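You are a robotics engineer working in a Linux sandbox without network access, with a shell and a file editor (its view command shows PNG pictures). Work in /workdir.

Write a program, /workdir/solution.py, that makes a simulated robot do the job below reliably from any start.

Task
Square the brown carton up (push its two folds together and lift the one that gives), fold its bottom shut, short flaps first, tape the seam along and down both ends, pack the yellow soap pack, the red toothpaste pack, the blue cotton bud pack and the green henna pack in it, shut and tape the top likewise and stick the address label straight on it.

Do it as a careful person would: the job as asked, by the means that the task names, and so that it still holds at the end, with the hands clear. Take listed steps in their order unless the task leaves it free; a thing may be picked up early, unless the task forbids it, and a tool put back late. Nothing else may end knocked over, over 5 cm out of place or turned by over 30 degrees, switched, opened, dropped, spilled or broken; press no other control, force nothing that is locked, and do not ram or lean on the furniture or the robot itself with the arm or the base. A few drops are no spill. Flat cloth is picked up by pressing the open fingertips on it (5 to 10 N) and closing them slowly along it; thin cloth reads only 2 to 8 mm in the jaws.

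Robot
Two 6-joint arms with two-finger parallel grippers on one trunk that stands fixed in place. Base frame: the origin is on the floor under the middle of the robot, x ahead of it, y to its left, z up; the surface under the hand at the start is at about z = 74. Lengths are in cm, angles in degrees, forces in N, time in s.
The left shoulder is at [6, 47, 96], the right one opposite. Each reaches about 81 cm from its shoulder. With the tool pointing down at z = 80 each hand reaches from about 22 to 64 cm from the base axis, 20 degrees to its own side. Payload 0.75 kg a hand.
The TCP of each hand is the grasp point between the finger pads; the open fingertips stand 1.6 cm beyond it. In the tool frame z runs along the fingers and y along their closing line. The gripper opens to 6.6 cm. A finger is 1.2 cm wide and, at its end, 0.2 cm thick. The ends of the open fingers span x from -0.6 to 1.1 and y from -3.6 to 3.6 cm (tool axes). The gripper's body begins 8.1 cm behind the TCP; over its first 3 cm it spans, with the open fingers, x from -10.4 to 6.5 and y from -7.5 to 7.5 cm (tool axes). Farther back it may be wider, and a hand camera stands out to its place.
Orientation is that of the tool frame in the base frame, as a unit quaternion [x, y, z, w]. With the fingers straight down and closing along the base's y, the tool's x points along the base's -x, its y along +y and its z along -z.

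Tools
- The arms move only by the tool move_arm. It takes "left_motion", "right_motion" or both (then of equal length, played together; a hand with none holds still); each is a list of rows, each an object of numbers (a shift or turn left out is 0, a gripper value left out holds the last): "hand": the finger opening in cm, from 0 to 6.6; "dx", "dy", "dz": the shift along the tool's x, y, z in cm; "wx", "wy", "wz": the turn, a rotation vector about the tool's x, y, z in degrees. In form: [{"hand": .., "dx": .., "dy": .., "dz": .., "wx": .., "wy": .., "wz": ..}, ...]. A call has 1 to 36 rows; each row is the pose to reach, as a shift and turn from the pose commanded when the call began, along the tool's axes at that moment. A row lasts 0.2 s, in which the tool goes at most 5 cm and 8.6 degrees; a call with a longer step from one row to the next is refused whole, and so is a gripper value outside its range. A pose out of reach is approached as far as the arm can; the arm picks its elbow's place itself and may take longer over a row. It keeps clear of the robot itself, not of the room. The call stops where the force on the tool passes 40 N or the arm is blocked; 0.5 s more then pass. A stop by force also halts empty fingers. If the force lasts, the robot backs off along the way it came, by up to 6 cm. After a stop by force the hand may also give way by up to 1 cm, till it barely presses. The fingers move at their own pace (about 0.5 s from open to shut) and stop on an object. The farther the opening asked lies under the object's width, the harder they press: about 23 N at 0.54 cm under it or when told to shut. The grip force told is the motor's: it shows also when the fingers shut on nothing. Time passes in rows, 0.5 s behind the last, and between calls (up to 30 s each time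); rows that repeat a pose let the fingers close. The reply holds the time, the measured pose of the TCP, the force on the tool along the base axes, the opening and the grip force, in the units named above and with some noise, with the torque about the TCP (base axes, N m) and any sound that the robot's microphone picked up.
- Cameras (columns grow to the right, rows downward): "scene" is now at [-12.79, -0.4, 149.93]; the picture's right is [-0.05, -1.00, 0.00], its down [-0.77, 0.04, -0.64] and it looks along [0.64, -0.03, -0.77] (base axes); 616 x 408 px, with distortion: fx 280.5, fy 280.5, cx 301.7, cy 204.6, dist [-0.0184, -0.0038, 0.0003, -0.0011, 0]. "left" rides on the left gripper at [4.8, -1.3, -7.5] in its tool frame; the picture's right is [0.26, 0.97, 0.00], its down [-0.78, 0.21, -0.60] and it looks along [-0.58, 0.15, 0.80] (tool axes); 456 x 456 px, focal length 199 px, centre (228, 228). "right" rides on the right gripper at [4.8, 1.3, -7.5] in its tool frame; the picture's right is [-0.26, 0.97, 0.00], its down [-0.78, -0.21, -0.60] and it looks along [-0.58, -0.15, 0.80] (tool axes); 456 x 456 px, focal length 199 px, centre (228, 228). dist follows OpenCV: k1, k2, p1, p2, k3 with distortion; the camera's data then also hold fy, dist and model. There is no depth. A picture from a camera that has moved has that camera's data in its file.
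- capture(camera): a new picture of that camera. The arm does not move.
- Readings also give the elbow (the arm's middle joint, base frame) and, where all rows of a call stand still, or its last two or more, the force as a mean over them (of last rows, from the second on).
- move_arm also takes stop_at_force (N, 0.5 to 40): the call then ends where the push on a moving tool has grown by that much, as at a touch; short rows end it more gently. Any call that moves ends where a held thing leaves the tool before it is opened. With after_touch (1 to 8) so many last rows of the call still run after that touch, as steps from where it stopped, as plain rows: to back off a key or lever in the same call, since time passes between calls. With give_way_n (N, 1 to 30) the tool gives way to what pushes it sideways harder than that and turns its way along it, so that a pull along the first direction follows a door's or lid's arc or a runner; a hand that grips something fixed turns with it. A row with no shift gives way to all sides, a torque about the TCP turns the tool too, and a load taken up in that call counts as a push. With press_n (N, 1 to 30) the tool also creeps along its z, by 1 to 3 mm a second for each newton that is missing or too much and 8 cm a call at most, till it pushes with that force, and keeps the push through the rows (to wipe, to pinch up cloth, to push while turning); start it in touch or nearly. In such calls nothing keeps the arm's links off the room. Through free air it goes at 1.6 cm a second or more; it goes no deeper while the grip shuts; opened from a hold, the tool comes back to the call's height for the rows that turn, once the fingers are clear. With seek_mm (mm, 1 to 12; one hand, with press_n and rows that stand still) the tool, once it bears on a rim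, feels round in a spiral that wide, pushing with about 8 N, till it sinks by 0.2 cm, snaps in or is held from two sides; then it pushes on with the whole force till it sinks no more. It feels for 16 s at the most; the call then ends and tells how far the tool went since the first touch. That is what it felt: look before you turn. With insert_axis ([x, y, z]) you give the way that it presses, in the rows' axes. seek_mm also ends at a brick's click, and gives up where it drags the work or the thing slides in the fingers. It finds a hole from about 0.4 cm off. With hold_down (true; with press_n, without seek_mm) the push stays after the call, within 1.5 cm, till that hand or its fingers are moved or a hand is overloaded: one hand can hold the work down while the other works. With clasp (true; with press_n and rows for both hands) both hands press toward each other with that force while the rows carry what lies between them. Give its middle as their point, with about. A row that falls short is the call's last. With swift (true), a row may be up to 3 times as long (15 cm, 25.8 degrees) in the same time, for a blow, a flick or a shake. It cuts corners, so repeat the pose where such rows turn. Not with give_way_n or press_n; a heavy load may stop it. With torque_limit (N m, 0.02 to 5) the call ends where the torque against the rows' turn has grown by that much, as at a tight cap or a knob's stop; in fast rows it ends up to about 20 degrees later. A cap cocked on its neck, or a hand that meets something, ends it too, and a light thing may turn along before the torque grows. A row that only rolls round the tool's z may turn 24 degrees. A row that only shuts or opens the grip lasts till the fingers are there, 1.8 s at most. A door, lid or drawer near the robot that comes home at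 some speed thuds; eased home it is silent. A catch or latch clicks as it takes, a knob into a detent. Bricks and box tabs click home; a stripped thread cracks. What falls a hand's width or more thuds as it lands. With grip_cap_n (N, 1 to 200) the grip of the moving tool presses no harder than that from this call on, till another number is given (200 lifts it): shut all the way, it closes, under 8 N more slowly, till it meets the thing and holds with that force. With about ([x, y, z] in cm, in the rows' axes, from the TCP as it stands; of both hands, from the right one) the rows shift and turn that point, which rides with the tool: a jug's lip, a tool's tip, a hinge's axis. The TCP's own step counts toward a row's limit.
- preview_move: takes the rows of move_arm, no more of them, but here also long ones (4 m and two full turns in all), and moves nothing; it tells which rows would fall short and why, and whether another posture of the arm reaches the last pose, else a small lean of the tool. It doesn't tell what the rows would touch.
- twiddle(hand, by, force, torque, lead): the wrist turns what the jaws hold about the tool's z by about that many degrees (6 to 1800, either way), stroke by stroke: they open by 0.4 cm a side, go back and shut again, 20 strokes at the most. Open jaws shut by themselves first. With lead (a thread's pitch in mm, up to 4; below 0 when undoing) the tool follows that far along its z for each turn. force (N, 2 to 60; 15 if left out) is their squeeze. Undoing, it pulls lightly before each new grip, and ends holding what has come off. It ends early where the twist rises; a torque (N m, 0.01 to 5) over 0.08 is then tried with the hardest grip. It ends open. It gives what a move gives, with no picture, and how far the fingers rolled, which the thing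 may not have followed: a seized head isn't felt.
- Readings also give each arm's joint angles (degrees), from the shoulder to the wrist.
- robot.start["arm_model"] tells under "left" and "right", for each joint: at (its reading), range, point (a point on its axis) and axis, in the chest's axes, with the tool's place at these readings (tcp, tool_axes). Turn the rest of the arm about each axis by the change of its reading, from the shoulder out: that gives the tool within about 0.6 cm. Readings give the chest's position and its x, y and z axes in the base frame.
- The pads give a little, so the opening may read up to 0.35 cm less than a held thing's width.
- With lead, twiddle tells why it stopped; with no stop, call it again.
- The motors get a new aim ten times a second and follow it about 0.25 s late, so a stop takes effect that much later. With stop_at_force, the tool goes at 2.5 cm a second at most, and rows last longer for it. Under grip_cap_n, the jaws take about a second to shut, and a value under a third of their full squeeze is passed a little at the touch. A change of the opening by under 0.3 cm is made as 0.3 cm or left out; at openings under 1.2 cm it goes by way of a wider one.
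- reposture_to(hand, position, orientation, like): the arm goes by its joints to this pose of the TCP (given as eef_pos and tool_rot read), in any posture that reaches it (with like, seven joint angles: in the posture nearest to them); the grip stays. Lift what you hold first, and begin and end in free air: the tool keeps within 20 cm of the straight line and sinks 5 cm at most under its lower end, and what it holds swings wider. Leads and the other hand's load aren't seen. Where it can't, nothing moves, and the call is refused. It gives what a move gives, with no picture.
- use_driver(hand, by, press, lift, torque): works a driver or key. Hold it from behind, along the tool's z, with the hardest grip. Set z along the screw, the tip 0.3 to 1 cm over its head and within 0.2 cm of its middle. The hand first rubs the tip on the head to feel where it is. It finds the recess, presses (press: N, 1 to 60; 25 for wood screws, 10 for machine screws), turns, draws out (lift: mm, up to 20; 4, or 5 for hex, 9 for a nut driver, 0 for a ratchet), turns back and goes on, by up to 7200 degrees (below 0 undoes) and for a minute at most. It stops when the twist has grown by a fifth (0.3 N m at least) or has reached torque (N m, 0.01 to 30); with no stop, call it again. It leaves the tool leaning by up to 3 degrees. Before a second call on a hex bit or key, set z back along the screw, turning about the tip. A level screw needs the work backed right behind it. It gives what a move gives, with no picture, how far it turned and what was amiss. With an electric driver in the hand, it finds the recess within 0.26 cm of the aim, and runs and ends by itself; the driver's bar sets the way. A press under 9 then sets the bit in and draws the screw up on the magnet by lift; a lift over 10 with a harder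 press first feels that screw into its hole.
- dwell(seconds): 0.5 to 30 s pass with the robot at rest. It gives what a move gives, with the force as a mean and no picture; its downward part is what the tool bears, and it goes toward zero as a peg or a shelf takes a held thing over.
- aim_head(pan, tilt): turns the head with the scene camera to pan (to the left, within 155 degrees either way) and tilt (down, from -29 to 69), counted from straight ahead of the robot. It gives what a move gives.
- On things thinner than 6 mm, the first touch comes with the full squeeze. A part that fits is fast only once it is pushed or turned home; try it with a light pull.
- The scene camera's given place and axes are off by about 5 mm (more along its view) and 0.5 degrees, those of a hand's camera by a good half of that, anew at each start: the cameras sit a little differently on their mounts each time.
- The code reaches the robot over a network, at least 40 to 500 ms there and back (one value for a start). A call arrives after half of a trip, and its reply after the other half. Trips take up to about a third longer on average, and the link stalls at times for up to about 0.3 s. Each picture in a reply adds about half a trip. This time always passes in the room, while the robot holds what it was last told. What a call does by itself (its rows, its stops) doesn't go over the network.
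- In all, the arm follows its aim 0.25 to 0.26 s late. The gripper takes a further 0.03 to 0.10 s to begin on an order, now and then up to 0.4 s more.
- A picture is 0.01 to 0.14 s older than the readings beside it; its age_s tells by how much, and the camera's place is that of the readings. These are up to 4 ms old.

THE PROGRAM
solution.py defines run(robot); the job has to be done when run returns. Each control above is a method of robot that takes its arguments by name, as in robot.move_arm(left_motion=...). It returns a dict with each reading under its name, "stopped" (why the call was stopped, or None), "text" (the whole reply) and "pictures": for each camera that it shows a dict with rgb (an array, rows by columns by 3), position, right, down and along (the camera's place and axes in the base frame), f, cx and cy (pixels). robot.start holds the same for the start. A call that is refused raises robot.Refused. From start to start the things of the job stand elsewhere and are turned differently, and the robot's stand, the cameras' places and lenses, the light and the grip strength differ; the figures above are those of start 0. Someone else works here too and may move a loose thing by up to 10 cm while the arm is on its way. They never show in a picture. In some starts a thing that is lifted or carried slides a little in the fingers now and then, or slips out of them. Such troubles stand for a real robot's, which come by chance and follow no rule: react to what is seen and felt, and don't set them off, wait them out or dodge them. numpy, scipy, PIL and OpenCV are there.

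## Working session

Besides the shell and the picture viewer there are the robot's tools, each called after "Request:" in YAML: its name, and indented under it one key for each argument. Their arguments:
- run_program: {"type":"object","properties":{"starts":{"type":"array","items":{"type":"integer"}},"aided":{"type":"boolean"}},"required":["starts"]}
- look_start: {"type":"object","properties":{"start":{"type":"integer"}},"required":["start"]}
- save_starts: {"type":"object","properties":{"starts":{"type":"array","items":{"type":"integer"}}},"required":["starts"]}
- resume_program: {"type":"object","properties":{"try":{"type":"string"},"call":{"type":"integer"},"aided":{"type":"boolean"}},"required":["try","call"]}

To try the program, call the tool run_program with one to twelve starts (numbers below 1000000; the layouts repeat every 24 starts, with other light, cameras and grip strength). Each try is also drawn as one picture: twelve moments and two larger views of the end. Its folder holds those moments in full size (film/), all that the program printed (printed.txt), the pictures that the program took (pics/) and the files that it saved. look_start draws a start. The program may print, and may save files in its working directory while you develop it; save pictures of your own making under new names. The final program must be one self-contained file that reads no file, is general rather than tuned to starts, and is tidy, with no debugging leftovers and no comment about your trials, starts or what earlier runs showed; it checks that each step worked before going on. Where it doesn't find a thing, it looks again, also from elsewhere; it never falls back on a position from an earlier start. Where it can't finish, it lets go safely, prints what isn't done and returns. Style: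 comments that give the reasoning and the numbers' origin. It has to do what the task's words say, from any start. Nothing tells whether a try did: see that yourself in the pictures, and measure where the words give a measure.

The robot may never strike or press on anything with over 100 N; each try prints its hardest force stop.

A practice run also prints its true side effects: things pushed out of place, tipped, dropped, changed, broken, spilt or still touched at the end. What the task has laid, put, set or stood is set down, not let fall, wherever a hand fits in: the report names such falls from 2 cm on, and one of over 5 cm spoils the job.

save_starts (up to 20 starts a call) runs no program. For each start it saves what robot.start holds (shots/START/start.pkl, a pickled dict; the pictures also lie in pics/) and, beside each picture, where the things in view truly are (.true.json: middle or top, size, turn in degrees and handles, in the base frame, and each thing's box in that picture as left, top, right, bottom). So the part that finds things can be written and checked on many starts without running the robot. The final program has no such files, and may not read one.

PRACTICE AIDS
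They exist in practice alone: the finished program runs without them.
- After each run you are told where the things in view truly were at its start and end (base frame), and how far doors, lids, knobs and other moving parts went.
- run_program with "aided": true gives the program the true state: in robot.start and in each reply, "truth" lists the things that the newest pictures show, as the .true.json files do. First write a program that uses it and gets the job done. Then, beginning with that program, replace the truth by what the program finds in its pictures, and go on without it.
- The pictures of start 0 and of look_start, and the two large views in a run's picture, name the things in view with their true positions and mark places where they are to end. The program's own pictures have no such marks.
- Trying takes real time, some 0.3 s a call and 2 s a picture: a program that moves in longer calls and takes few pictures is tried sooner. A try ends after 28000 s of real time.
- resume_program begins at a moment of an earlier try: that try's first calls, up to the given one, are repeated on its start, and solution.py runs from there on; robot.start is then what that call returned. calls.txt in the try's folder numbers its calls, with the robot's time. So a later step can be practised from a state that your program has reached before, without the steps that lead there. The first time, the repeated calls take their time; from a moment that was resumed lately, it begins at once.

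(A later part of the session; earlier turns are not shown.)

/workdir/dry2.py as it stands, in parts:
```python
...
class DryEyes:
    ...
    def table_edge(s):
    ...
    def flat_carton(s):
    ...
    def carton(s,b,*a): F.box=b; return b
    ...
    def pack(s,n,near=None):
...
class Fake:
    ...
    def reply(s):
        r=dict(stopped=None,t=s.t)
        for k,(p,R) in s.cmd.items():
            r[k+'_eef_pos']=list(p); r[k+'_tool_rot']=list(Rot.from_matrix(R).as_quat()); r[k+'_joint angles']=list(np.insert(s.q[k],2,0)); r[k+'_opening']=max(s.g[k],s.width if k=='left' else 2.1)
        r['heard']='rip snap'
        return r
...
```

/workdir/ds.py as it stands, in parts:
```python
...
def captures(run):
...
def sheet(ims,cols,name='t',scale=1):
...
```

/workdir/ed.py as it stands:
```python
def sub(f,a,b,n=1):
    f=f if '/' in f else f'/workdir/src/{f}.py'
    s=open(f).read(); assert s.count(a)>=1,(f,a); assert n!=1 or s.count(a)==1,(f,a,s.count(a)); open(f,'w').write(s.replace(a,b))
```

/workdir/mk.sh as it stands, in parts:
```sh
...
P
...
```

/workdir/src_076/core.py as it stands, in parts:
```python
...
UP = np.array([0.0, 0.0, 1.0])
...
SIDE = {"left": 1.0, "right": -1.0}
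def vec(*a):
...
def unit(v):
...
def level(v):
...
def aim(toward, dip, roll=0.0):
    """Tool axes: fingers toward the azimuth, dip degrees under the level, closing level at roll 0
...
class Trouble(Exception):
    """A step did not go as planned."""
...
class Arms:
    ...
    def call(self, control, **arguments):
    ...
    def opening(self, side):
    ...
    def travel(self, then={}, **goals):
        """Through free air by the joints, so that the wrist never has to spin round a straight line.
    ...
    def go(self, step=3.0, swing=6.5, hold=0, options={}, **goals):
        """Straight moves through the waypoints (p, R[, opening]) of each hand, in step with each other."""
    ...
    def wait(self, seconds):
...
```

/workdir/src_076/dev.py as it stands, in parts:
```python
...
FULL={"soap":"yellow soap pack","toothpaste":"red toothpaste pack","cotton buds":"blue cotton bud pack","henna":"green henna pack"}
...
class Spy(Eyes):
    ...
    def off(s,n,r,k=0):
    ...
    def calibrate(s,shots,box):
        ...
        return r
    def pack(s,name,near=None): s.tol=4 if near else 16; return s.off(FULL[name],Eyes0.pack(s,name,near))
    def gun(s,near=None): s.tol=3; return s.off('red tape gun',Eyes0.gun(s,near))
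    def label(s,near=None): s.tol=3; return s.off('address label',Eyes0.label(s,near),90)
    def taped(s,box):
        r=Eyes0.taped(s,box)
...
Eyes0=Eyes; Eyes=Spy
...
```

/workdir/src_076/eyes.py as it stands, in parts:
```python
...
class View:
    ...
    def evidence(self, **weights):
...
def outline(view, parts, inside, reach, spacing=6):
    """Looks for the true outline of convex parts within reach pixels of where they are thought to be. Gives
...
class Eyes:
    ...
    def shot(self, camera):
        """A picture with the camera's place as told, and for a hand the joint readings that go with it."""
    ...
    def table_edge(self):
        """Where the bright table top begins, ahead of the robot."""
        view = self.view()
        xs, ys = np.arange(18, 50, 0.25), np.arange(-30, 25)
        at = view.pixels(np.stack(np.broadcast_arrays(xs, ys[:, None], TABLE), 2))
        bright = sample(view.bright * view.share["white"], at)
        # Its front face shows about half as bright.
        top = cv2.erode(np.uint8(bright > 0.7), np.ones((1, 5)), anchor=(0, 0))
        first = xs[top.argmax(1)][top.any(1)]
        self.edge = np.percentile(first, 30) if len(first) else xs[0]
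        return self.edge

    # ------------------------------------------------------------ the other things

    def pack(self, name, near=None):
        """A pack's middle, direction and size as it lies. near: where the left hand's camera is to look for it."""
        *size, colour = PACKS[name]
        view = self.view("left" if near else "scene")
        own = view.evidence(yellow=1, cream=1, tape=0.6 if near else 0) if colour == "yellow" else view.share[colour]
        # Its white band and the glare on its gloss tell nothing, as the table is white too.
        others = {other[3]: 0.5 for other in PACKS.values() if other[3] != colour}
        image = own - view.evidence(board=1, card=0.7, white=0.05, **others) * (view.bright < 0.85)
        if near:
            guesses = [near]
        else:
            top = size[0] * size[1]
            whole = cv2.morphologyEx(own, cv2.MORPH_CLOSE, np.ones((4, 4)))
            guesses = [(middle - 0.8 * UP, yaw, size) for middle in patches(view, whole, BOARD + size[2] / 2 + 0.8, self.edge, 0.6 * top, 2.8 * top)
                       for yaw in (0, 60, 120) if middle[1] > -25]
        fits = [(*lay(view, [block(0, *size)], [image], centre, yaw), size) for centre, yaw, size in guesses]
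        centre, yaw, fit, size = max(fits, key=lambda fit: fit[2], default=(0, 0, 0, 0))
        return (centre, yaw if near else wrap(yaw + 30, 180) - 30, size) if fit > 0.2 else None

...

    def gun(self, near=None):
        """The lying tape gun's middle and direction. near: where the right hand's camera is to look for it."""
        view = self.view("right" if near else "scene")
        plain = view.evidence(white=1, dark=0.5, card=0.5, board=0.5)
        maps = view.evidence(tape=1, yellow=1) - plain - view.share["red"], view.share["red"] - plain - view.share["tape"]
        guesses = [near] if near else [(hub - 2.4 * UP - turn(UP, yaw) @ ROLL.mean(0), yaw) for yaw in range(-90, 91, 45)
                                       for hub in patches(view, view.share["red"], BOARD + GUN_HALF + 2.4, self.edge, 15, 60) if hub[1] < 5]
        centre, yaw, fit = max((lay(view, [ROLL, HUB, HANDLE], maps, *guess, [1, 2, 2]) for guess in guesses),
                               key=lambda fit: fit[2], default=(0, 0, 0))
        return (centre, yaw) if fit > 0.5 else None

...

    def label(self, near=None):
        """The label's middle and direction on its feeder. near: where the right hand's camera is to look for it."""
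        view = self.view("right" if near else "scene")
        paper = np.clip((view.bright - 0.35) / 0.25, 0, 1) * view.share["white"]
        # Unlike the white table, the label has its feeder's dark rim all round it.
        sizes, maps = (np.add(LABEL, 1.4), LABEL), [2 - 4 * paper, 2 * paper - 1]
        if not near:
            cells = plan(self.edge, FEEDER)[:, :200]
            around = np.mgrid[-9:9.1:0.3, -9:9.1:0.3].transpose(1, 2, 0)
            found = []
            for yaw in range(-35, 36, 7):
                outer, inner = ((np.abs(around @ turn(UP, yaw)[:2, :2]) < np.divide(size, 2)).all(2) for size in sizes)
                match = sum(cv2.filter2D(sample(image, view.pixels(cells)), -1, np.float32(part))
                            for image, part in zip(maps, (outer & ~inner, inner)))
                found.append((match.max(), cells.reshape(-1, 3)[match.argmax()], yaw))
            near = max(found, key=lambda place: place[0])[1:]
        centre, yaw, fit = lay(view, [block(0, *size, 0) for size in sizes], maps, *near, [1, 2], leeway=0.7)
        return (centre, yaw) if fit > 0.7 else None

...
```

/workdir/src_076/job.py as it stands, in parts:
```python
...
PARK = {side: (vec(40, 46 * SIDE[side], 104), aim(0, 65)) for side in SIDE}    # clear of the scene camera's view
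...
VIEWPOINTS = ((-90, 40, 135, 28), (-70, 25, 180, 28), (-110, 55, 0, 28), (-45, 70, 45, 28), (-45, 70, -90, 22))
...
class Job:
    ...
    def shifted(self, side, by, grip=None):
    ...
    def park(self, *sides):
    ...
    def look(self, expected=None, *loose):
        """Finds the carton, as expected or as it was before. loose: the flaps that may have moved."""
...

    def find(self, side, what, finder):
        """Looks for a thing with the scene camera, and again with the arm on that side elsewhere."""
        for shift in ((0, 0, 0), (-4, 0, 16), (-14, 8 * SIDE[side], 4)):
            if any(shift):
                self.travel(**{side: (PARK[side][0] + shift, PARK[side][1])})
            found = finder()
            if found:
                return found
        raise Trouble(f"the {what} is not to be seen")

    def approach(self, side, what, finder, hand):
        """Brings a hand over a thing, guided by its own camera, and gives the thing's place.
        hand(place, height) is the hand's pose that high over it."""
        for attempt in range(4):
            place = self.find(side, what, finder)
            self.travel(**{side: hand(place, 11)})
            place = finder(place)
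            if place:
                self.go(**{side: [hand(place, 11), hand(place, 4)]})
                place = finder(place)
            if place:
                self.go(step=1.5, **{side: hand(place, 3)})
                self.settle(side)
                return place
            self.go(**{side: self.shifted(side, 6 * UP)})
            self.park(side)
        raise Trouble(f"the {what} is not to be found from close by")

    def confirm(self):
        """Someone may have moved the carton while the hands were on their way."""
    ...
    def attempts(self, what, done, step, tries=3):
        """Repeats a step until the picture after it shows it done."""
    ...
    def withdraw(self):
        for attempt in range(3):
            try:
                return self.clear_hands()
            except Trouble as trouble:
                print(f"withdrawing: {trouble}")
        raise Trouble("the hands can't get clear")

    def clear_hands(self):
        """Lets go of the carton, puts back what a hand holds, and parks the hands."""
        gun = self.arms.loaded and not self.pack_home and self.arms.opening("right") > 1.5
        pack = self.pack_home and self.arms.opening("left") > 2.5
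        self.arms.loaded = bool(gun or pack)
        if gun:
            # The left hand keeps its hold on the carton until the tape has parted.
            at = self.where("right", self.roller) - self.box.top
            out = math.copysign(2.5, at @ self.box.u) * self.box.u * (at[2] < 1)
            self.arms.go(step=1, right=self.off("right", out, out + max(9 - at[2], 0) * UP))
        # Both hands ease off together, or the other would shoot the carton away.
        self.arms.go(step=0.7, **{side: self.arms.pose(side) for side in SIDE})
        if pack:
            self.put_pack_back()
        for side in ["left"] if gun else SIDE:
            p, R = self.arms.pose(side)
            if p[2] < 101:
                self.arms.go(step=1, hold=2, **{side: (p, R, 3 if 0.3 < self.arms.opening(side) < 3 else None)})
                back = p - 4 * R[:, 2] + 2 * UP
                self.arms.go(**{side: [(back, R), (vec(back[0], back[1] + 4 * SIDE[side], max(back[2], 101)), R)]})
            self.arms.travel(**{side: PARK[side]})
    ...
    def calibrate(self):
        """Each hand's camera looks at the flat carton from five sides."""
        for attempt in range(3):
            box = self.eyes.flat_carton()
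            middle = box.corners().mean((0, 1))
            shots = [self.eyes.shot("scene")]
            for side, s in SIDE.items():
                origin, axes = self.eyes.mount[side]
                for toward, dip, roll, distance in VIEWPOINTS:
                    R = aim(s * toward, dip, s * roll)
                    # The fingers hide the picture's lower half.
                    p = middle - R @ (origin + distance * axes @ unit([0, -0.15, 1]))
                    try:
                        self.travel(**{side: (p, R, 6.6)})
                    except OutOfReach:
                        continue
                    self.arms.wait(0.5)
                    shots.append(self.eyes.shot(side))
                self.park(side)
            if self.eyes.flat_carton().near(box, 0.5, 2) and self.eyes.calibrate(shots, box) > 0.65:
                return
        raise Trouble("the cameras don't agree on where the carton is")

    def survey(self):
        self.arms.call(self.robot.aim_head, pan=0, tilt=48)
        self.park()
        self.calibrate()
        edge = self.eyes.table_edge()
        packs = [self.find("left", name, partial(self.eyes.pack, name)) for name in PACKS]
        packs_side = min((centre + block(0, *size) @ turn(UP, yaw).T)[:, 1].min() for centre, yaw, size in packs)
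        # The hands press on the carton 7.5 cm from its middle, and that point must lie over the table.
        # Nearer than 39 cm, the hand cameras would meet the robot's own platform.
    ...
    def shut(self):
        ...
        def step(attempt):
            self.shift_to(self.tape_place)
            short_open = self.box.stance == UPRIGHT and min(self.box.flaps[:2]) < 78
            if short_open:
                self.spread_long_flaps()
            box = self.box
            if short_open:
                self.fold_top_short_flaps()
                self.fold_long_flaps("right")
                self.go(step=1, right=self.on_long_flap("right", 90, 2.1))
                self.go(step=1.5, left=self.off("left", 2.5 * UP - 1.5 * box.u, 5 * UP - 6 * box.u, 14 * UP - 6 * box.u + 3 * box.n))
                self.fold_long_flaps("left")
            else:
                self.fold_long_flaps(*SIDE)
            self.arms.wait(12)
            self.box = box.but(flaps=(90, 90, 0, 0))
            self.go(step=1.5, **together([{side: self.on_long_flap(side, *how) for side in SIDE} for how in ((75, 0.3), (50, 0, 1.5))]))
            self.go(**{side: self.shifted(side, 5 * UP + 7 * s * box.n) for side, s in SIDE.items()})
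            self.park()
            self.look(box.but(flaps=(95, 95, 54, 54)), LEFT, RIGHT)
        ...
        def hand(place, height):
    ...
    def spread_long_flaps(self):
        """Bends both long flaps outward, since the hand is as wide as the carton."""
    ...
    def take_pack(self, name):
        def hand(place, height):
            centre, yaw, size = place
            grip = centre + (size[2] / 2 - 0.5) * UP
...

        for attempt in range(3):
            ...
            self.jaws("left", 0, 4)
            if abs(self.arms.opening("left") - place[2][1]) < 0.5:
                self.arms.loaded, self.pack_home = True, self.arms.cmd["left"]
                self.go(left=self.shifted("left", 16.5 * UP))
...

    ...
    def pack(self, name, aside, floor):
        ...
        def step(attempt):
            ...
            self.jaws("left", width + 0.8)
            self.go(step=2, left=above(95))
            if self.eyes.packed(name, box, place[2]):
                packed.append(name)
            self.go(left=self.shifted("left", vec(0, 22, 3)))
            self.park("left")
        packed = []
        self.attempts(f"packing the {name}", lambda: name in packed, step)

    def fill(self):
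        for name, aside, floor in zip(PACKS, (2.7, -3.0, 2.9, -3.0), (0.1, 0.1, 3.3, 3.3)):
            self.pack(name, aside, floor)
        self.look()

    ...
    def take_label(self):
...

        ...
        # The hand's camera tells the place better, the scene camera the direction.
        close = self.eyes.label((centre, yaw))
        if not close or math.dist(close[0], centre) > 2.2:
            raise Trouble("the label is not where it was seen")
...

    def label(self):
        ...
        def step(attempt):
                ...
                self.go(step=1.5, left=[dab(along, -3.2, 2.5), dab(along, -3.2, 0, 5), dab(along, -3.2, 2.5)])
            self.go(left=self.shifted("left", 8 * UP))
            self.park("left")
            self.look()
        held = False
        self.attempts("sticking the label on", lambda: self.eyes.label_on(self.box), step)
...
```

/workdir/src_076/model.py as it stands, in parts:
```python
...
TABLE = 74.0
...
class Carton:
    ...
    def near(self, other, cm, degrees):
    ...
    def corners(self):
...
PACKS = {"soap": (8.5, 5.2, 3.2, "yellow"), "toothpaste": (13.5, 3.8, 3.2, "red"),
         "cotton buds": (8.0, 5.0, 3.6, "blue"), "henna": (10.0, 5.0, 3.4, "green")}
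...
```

```bash
cd /workdir && python3 - <<'E'
from ed import sub
# ---- finders take the camera
sub('eyes','''    def pack(self, name, near=None):
        """A pack's middle, direction and size as it lies. near: where the left hand's camera is to look for it."""
        *size, colour = PACKS[name]
        view = self.view("left" if near else "scene")
        own = view.evidence(yellow=1, cream=1, tape=0.6 if near else 0) if colour == "yellow" else view.share[colour]
''','''    def pack(self, name, camera, near=None):
        """A pack's middle, direction and size as it lies, anywhere or near an earlier sighting."""
        *size, colour = PACKS[name]
        view = self.view(camera)
        # From close by, the yellow pack's shaded sides look orange.
        own = view.evidence(yellow=1, cream=1, tape=0.6 if near else 0) if colour == "yellow" else view.share[colour]
''')
sub('eyes','''    def gun(self, near=None):
        """The lying tape gun's middle and direction. near: where the right hand's camera is to look for it."""
        view = self.view("right" if near else "scene")
''','''    def gun(self, camera, near=None):
        """The lying tape gun's middle and direction, anywhere or near an earlier sighting."""
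        view = self.view(camera)
''')
sub('eyes','''    def label(self, near=None):
        """The label's middle and direction on its feeder. near: where the right hand's camera is to look for it."""
        view = self.view("right" if near else "scene")
''','''    def label(self, camera, near=None):
        """The label's middle and direction on its feeder, anywhere or near an earlier sighting."""
        view = self.view(camera)
''')
sub('eyes','''        self.edge = np.percentile(first, 30) if len(first) else xs[0]
        return self.edge
''','''        if not len(first):
            raise Trouble("the table is not to be seen")
        self.edge = np.percentile(first, 30)
        return self.edge
''')
sub('job','''    def find(self, side, what, finder):
        """Looks for a thing with the scene camera, and again with the arm on that side elsewhere."""
        for shift in ((0, 0, 0), (-4, 0, 16), (-14, 8 * SIDE[side], 4)):
            if any(shift):
                self.travel(**{side: (PARK[side][0] + shift, PARK[side][1])})
            found = finder()
            if found:
                return found
        raise Trouble(f"the {what} is not to be seen")
''','''    def point_camera(self, side, point, toward, dip, roll, distance):
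        """Turns a hand's camera on a point. The angles are those of the left hand, and mirrored for the right."""
        R = aim(SIDE[side] * toward, dip, SIDE[side] * roll)
        origin, axes = self.eyes.mount[side]
        # The point goes a little above the picture's middle, since the fingers hide its lower half.
        self.travel(**{side: (point - R @ (origin + distance * axes @ unit([0, -0.15, 1])), R, 6.6)})
        self.arms.wait(0.5)

    def find(self, side, what, finder):
        """Looks for a thing with the scene camera and, if need be, from above with the hand on that side."""
        found = finder("scene")
        for ahead, aside in ((18, 34), (26, 24)):
            if not found:
                self.point_camera(side, vec(self.eyes.edge + ahead, aside * SIDE[side], TABLE), -40, 40, 180, 36)
                found = finder(side)
                self.park(side)
                found = found or finder("scene")
        if not found:
            raise Trouble(f"the {what} is not to be seen")
        return found
''')
sub('job','''            place = finder(place)
            if place:
                self.go(**{side: [hand(place, 11), hand(place, 4)]})
                place = finder(place)
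''','''            place = finder(side, place)
            if place:
                self.go(**{side: [hand(place, 11), hand(place, 4)]})
                place = finder(side, place)
''')
sub('job','''        for attempt in range(3):
            box = self.eyes.flat_carton()
            middle = box.corners().mean((0, 1))
            shots = [self.eyes.shot("scene")]
            for side, s in SIDE.items():
                origin, axes = self.eyes.mount[side]
                for toward, dip, roll, distance in VIEWPOINTS:
                    R = aim(s * toward, dip, s * roll)
                    # The fingers hide the picture's lower half.
                    p = middle - R @ (origin + distance * axes @ unit([0, -0.15, 1]))
                    try:
                        self.travel(**{side: (p, R, 6.6)})
                    except OutOfReach:
                        continue
                    self.arms.wait(0.5)
                    shots.append(self.eyes.shot(side))
                self.park(side)
            if self.eyes.flat_carton().near(box, 0.5, 2) and self.eyes.calibrate(shots, box) > 0.65:
                return
        raise Trouble("the cameras don't agree on where the carton is")

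    def survey(self):
        self.arms.call(self.robot.aim_head, pan=0, tilt=48)
        self.park()
        self.calibrate()
        edge = self.eyes.table_edge()
''','''        box = self.eyes.flat_carton()
        shots = [self.eyes.shot("scene")]
        for side in SIDE:
            for viewpoint in VIEWPOINTS:
                with suppress(OutOfReach):
                    self.point_camera(side, box.corners().mean((0, 1)), *viewpoint)
                    shots.append(self.eyes.shot(side))
            self.park(side)
        if not self.eyes.flat_carton().near(box, 0.5, 2):
            raise Trouble("the carton has been moved")
        # Shadows and the fingers spoil about a sixth of the outline.
        if self.eyes.calibrate(shots, box) < 0.65:
            raise Trouble("the cameras don't agree on where the carton is")

    def survey(self):
        # The head is turned a little for each new try, and then stays as it is.
        for pan, tilt in ((0, 48), (8, 52), (-8, 44)):
            try:
                self.arms.call(self.robot.aim_head, pan=pan, tilt=tilt)
                self.park()
                self.calibrate()
                edge = self.eyes.table_edge()
                break
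            except Trouble as trouble:
                print(f"finding the carton: {trouble}")
        else:
            raise Trouble("the carton can't be found")
''')
sub('job','''        close = self.eyes.label((centre, yaw))
''','''        close = self.eyes.label("right", (centre, yaw))
''')
# ---- packs
sub('job','''            if abs(self.arms.opening("left") - place[2][1]) < 0.5:
''','''            # A pack that has fallen may lie on its side.
            if min(abs(self.arms.opening("left") - across) for across in place[2][1:]) < 0.5:
''')
sub('job','''            self.spread_long_flaps()
            _, yaw, (_, width, height) = self.take_pack(name)
            box = self.look()
''','''            self.spread_long_flaps()
            if attempt:
                # The pack may have slipped out of the fingers over the carton.
                R = aim(self.box.yaw, 82)
                self.travel(left=(level(self.box.centre + 22 * self.box.n) + 98 * UP, R, 6))
                self.go(left=(level(self.box.centre - 3 * self.box.u) + 96 * UP, R))
                if look_inside():
                    return
            _, yaw, (_, _, height) = self.take_pack(name)
            box, width = self.look(), self.arms.opening("left")
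''')
sub('job','''            self.go(step=2, left=above(95))
            if self.eyes.packed(name, box, place[2]):
                packed.append(name)
            self.go(left=self.shifted("left", vec(0, 22, 3)))
            self.park("left")
        packed = []
        self.attempts(f"packing the {name}", lambda: name in packed, step)
''','''            self.go(step=2, left=above(95))
            look_inside()

        def look_inside():
            nonlocal packed
            packed = self.eyes.packed(name, self.box, TABLE + floor + 3)
            self.go(left=self.shifted("left", vec(0, 22, 3)))
            self.park("left")
            return packed
        packed = False
        self.attempts(f"packing the {name}", lambda: packed, step)
''')
sub('job','''            self.go(left=self.shifted("left", 8 * UP))
            self.park("left")
            self.look()
''','''            self.go(left=self.shifted("left", 8 * UP))
            self.park("left")
            self.confirm()
''')
sub('dev','''    def pack(s,name,near=None): s.tol=4 if near else 16; return s.off(FULL[name],Eyes0.pack(s,name,near))
    def gun(s,near=None): s.tol=3; return s.off('red tape gun',Eyes0.gun(s,near))
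    def label(s,near=None): s.tol=3; return s.off('address label',Eyes0.label(s,near),90)
''','''    def pack(s,name,cam,near=None): s.tol=4 if near else 16; return s.off(FULL[name],Eyes0.pack(s,name,cam,near))
    def gun(s,cam,near=None): s.tol=3; return s.off('red tape gun',Eyes0.gun(s,cam,near))
    def label(s,cam,near=None): s.tol=3; return s.off('address label',Eyes0.label(s,cam,near),90)
''')
E
sed -n 1,140p dry2.py | cut -c1-220 | grep -n "def \|class " 
```

```text
16:class DryEyes:
17:    def __init__(s,arms): G['Eyes0'].__init__(s,arms)
18:    def table_edge(s):
21:    def flat_carton(s):
23:    def carton(s,b,*a): F.box=b; return b
24:    def gun(s,near=None): return GUN
25:    def held_gun(s,*a): F.carry=OFF+(GP-ROLLER)@H.T; return OFF,H
26:    def pack(s,n,near=None):
30:    def taped(s,b): return min(b.flaps)>85
31:    def label_on(s,b): return (b.top,b.yaw) if getattr(s,'n',0) is 1 else None
32:    def held_label(s,*a): s.n=1; return True
33:    def label(s,near=None): return vec(*lab['centre']),gy
34:    def __getattr__(s,n):
37:class Fake:
38:    class Refused(Exception): pass
39:    def __init__(s):
46:    def reply(s):
52:    def dwell(s,seconds): return s.reply()
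53:    def aim_head(s,**k): return s.reply()
54:    def reposture_to(s,hand,position,orientation,like):
57:    def at(s):
62:    def move_arm(s,**kw):
```

```bash
cd /workdir && sed -i 's/def gun(s,near=None)/def gun(s,cam,near=None)/; s/def pack(s,n,near=None)/def pack(s,n,cam,near=None)/; s/def label(s,near=None)/def label(s,cam,near=None)/' dry2.py && sed -i "s/s.width if k=='left' else 2.1)/s.width if k=='left' else 2.1 if s.g[k]==0 else 0)/" dry2.py && cat > exp/k2.py <<'E'

VERB=True
def _inspect(self):
    blind=lambda f:(lambda cam: None if cam=='scene' else f(cam))
    for side,what,f in [('left',n,partial(self.eyes.pack,n)) for n in PACKS]+[('right','gun',self.eyes.gun),('right','label',self.eyes.label)]:
        try: self.find(side,what,blind(f))
        except Trouble as t: print(t)
Job.square_up=_inspect
E
EXTRA=exp/k2.py ./mk.sh see 76_41 1 1
```

```text
resume runs/076_start41 44
```

Request:
resume_program:
  try: "runs/076_start41"
  call: 44
  aided: true

```text
start 41: the program ran to its end; ended at 208 s after 38 calls; force stops 0; side effects: none; picture: runs/078_start41/film.png
truly, at the start (base frame, cm): brown carton middle [37.0, 6.1, 74.2], turned -97.0 degrees; yellow soap pack middle [30.3, 26.8, 76.4], turned 0.0 degrees; brown carton inside top [32.8, 6.6, 81.8], turned -97.0 degrees; red toothpaste pack middle [32.6, 35.8, 76.4], turned 0.0 degrees; blue cotton bud pack middle [47.8, 35.8, 76.6], turned 0.0 degrees; green henna pack middle [45.3, 26.8, 76.5], turned 0.0 degrees; address label middle [43.9, -46.1, 82.3], turned -94.0 degrees; brown carton back wall middle [35.3, -8.8, 75.1], turned to 178.0 degrees (shut 90.0, open 0.0); beige parts board middle [38.8, 30.8, 74.4], turned -90.0 degrees; brown carton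 back bottom flap middle [26.7, -7.8, 75.1], turned to 0.0 degrees (shut 90.0, open 0.0); brown carton back top flap middle [43.8, -9.8, 75.1], turned to 0.0 degrees (shut 90.0, open 0.0); brown carton left wall middle [37.4, 9.6, 74.8], turned to 2.0 degrees (shut 90.0, open 0.0); brown carton front bottom flap middle [28.4, 7.1, 74.2], turned to 0.0 degrees (shut 90.0, open 0.0); brown carton front top flap middle [45.6, 5.1, 74.2], turned to 0.0 degrees (shut 90.0, open 0.0); brown carton left bottom flap middle [29.2, 10.5, 74.8], turned to 0.0 degrees (shut 90.0, open 0.0); brown carton left top flap middle [45.6, 8.6, 74.8], turned to 0.0 degrees (shut 90.0, open 0.0)
truly, at the end (base frame, cm): brown carton middle [37.0, 6.1, 74.2], turned -97.0 degrees; yellow soap pack middle [30.3, 26.8, 76.4], turned 0.0 degrees; brown carton inside top [32.8, 6.6, 81.8], turned -97.0 degrees; red toothpaste pack middle [32.6, 35.8, 76.4], turned 0.0 degrees; blue cotton bud pack middle [47.8, 35.8, 76.6], turned 0.0 degrees; green henna pack middle [45.3, 26.8, 76.5], turned 0.0 degrees; address label middle [43.9, -46.1, 82.3], turned -94.0 degrees; label feeder middle [46.5, -46.3, 78.5], turned -94.0 degrees; red tape gun middle [41.4, -32.0, 77.7], turned -4.0 degrees; black parts board middle [40.9, -38.8, 74.4], turned -94.0 degrees; beige parts board middle [38.8, 30.8, 74.4], turned -90.0 degrees; yellow t-shirt middle [61.9, 51.2, 77.4], its own corners (two of the hem, then the upper outer ends) [[57.9, 49.0, 74.5], [61.6, 48.8, 74.6], [68.2, 43.3, 74.5], [61.7, 57.3, 77.8]], the middle of its top edge [66.5, 53.5, 74.6], 19% lying open; white wash tub middle [61.8, 50.0, 78.0], turned -90.0 degrees
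truly, parts that move: brown carton back wall turns from 90 (shut) to 0 (open) degrees: 178 at the start, 178 to 178 on the way, 178 at the end; brown carton back bottom flap turns from 90 (shut) to 0 (open) degrees: 0 at the start, 0 to 0 on the way, 0 at the end; brown carton back top flap turns from 90 (shut) to 0 (open) degrees: 0 at the start, 0 to 0 on the way, 0 at the end; brown carton left wall turns from 90 (shut) to 0 (open) degrees: 2 at the start, 2 to 2 on the way, 2 at the end; brown carton front bottom flap turns from 90 (shut) to 0 (open) degrees: 0 at the start, 0 to 0 on the way, 0 at the end; brown carton front top flap turns from 90 (shut) to 0 (open) degrees: 0 at the start, 0 to 0 on the way, 0 at the end; brown carton left bottom flap turns from 90 (shut) to 0 (open) degrees: 0 at the start, 0 to 0 on the way, 0 at the end; brown carton left top flap turns from 90 (shut) to 0 (open) degrees: 0 at the start, 0 to 0 on the way, 0 at the end
#1@45    yellow soap pack: NONE
   yellow so off [35.3 20.5  0. ] 80
   red tooth off [ 0.2 -0.4 -0. ] -0
   blue cott off [ 0.1 -0.4 -0. ] -1
   green hen off [-0.1 -0.3  0. ] -0
   red tape gun: NONE
   red tape  off [ 0.  -0.4  0. ] -0
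   address label: NONE
   address label: NONE
the label is not to be seen
DONE
```

```bash
cd /workdir && python3 -W ignore - <<'E'
from ev import *
C=[c for c in captures('78_41') if c['cam']!='scene']
print([(c['n'],c['cam']) for c in C])
sheet([C[i]['pic']['rgb'] for i in (0,1,5,6)],4)
E
```

```text
[(48, 'left'), (52, 'left'), (56, 'left'), (60, 'left'), (64, 'left'), (68, 'right'), (72, 'right'), (76, 'right'), (80, 'right')]
(456, 1824, 3)
```

View /workdir/v/t.png

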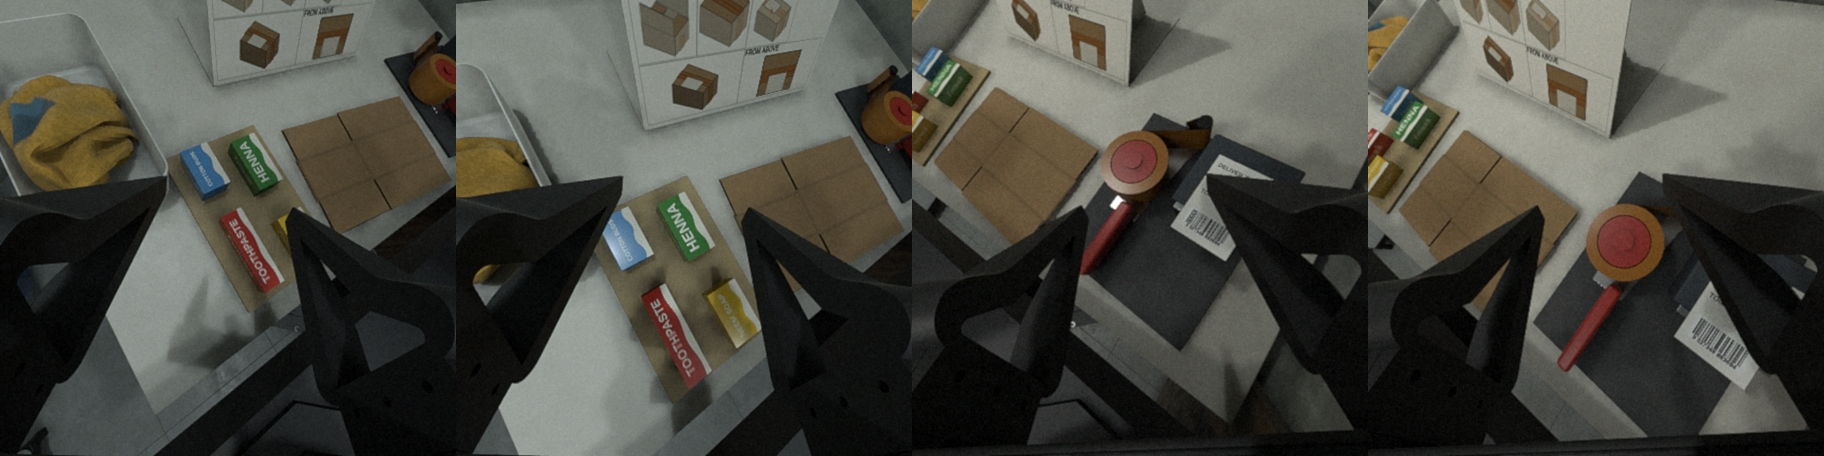

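```bash
cd /workdir && python3 - <<'E'
from ed import sub
sub('job','''        for ahead, aside in ((18, 34), (26, 24)):
            if not found:
                self.point_camera(side, vec(self.eyes.edge + ahead, aside * SIDE[side], TABLE), -40, 40, 180, 36)
''','''        for ahead, aside in ((6, 42), (12, 32)):
            if not found:
                # Aimed at the table's front, the picture's free half shows all that lies behind.
                self.point_camera(side, vec(self.eyes.edge + ahead, aside * SIDE[side], TABLE), -40, 58, 180, 36)
''')
E
EXTRA=exp/k2.py ./mk.sh see 76_41 1 1
```

```text
resume runs/076_start41 44
```

Request:
resume_program:
  try: "runs/076_start41"
  call: 44
  aided: true

```text
start 41: the program ran to its end; ended at 168 s after 26 calls; force stops 0; side effects: none; picture: runs/079_start41/film.png
truly, at the start (base frame, cm): brown carton middle [37.0, 6.1, 74.2], turned -97.0 degrees; yellow soap pack middle [30.3, 26.8, 76.4], turned 0.0 degrees; brown carton inside top [32.8, 6.6, 81.8], turned -97.0 degrees; red toothpaste pack middle [32.6, 35.8, 76.4], turned 0.0 degrees; blue cotton bud pack middle [47.8, 35.8, 76.6], turned 0.0 degrees; green henna pack middle [45.3, 26.8, 76.5], turned 0.0 degrees; address label middle [43.9, -46.1, 82.3], turned -94.0 degrees; brown carton back wall middle [35.3, -8.8, 75.1], turned to 178.0 degrees (shut 90.0, open 0.0); beige parts board middle [38.8, 30.8, 74.4], turned -90.0 degrees; brown carton back bottom flap middle [26.7, -7.8, 75.1], turned to 0.0 degrees (shut 90.0, open 0.0); brown carton back top flap middle [43.8, -9.8, 75.1], turned to 0.0 degrees (shut 90.0, open 0.0); brown carton left wall middle [37.4, 9.6, 74.8], turned to 2.0 degrees (shut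 90.0, open 0.0); brown carton front bottom flap middle [28.4, 7.1, 74.2], turned to 0.0 degrees (shut 90.0, open 0.0); brown carton front top flap middle [45.6, 5.1, 74.2], turned to 0.0 degrees (shut 90.0, open 0.0); brown carton left bottom flap middle [29.2, 10.5, 74.8], turned to 0.0 degrees (shut 90.0, open 0.0); brown carton left top flap middle [45.6, 8.6, 74.8], turned to 0.0 degrees (shut 90.0, open 0.0)
truly, at the end (base frame, cm): brown carton middle [37.0, 6.1, 74.2], turned -97.0 degrees; yellow soap pack middle [30.3, 26.8, 76.4], turned 0.0 degrees; brown carton inside top [32.8, 6.6, 81.8], turned -97.0 degrees; red toothpaste pack middle [32.6, 35.8, 76.4], turned 0.0 degrees; blue cotton bud pack middle [47.8, 35.8, 76.6], turned 0.0 degrees; green henna pack middle [45.3, 26.8, 76.5], turned 0.0 degrees; address label middle [43.9, -46.1, 82.3], turned -94.0 degrees; label feeder middle [46.5, -46.3, 78.5], turned -94.0 degrees; red tape gun middle [41.4, -32.0, 77.7], turned -4.0 degrees; black parts board middle [40.9, -38.8, 74.4], turned -94.0 degrees; beige parts board middle [38.8, 30.8, 74.4], turned -90.0 degrees; yellow t-shirt middle [61.9, 51.2, 77.4], its own corners (two of the hem, then the upper outer ends) [[57.9, 49.0, 74.5], [61.6, 48.8, 74.6], [68.2, 43.3, 74.5], [61.7, 57.3, 77.8]], the middle of its top edge [66.5, 53.5, 74.6], 19% lying open; white wash tub middle [61.8, 50.0, 78.0], turned -90.0 degrees
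truly, parts that move: brown carton back wall turns from 90 (shut) to 0 (open) degrees: 178 at the start, 178 to 178 on the way, 178 at the end; brown carton back bottom flap turns from 90 (shut) to 0 (open) degrees: 0 at the start, 0 to 0 on the way, 0 at the end; brown carton back top flap turns from 90 (shut) to 0 (open) degrees: 0 at the start, 0 to 0 on the way, 0 at the end; brown carton left wall turns from 90 (shut) to 0 (open) degrees: 2 at the start, 2 to 2 on the way, 2 at the end; brown carton front bottom flap turns from 90 (shut) to 0 (open) degrees: 0 at the start, 0 to 0 on the way, 0 at the end; brown carton front top flap turns from 90 (shut) to 0 (open) degrees: 0 at the start, 0 to 0 on the way, 0 at the end; brown carton left bottom flap turns from 90 (shut) to 0 (open) degrees: 0 at the start, 0 to 0 on the way, 0 at the end; brown carton left top flap turns from 90 (shut) to 0 (open) degrees: 0 at the start, 0 to 0 on the way, 0 at the end
#1@45    yellow so off [-0.1 -0.1 -0. ] -0
   red tooth off [-0.1 -0.3 -0. ] -1
   blue cott off [-0.1 -0.4 -0. ] -2
   green hen off [-0.3 -0.2  0. ] -1
   red tape  off [-0.3 -0.4  0. ] -1
   address l off [-0.4 -0.2  0. ] -0
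DONE
```

```bash
cd /workdir && ls && cat fin.sh mk.sh && wc -l src/*.py && cat src/run.py
```

```text
__pycache__
an1.py
an2.py
an3.py
an4.py
an5.py
b.sh
c1.py
dry.py
dry2.py
ds.py
ed.py
el.py
ev.py
exp
fin.sh
fr.py
gf.py
gl.py
gs.py
lay.py
lb.py
lf.py
lg.py
m.py
mk.sh
mv.py
mv2.py
pics
pk.py
pk2.py
pk3.py
pk4.py
rc.py
rs.py
runs
shots
solution.py
src
src_068
src_073
src_075
src_076
st.py
start0
t1.py
t2.py
t3.py
t4.py
t5.py
v
#!/bin/bash
cd /workdir; cat src/head.py src/core.py src/model.py src/eyes.py src/job.py src/run.py > solution.py; python3 -m py_compile solution.py
#!/bin/bash
# mk.sh [see|verb] [RUN STAGE] [LAST] : builds solution.py for development
cd /workdir; M=$1
python3 - "$@" <<'P' > exp/_cfg.py
import sys,glob,pickle,os
a=sys.argv[1:]
if a[0]=='verb': print('VERB=True')
if len(a)>2 and a[1]!='-':
    r,_,st=a[1].partition('_'); d=glob.glob(f'runs/{int(r):03d}_start'+(st or '*'))[0]; L=pickle.load(open(d+'/log.pkl','rb')); base=int(open(d+'/base.txt').read()) if os.path.exists(d+'/base.txt') else 0
    k,e=next((k,e) for k,e in enumerate(L) if e.get('memo') and e['memo'][0]==int(a[2]))
    print(f"STATE={e['memo'][1]!r}\nBASE={base+k+1}\nFIRST={a[2]}"); print('resume',d,base+k+1,file=sys.stderr)
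if len(a)>3: print(f'LAST={a[3]}')
P
E=src/eyes.py; [ -f $E ] || E=
cat src/core.py src/model.py $E src/job.py src/dev.py exp/_cfg.py $EXTRA > solution.py; python3 -m py_compile solution.py
   310 src/core.py
    71 src/dbg.py
   147 src/dev.py
   488 src/eyes.py
   904 src/job.py
    98 src/model.py
    14 src/run.py
  2032 total


def run(robot):
    job = Job(robot)
    steps = job.steps()
    for k, (_, step) in enumerate(steps):
        try:
            step()
        except Trouble as trouble:
            print(f"Giving up: {trouble}. Not done: {', '.join(what for what, _ in steps[k:])}.")
            with suppress(Trouble):
                job.withdraw()
            return
    print("The carton is packed, taped and labelled.")
```

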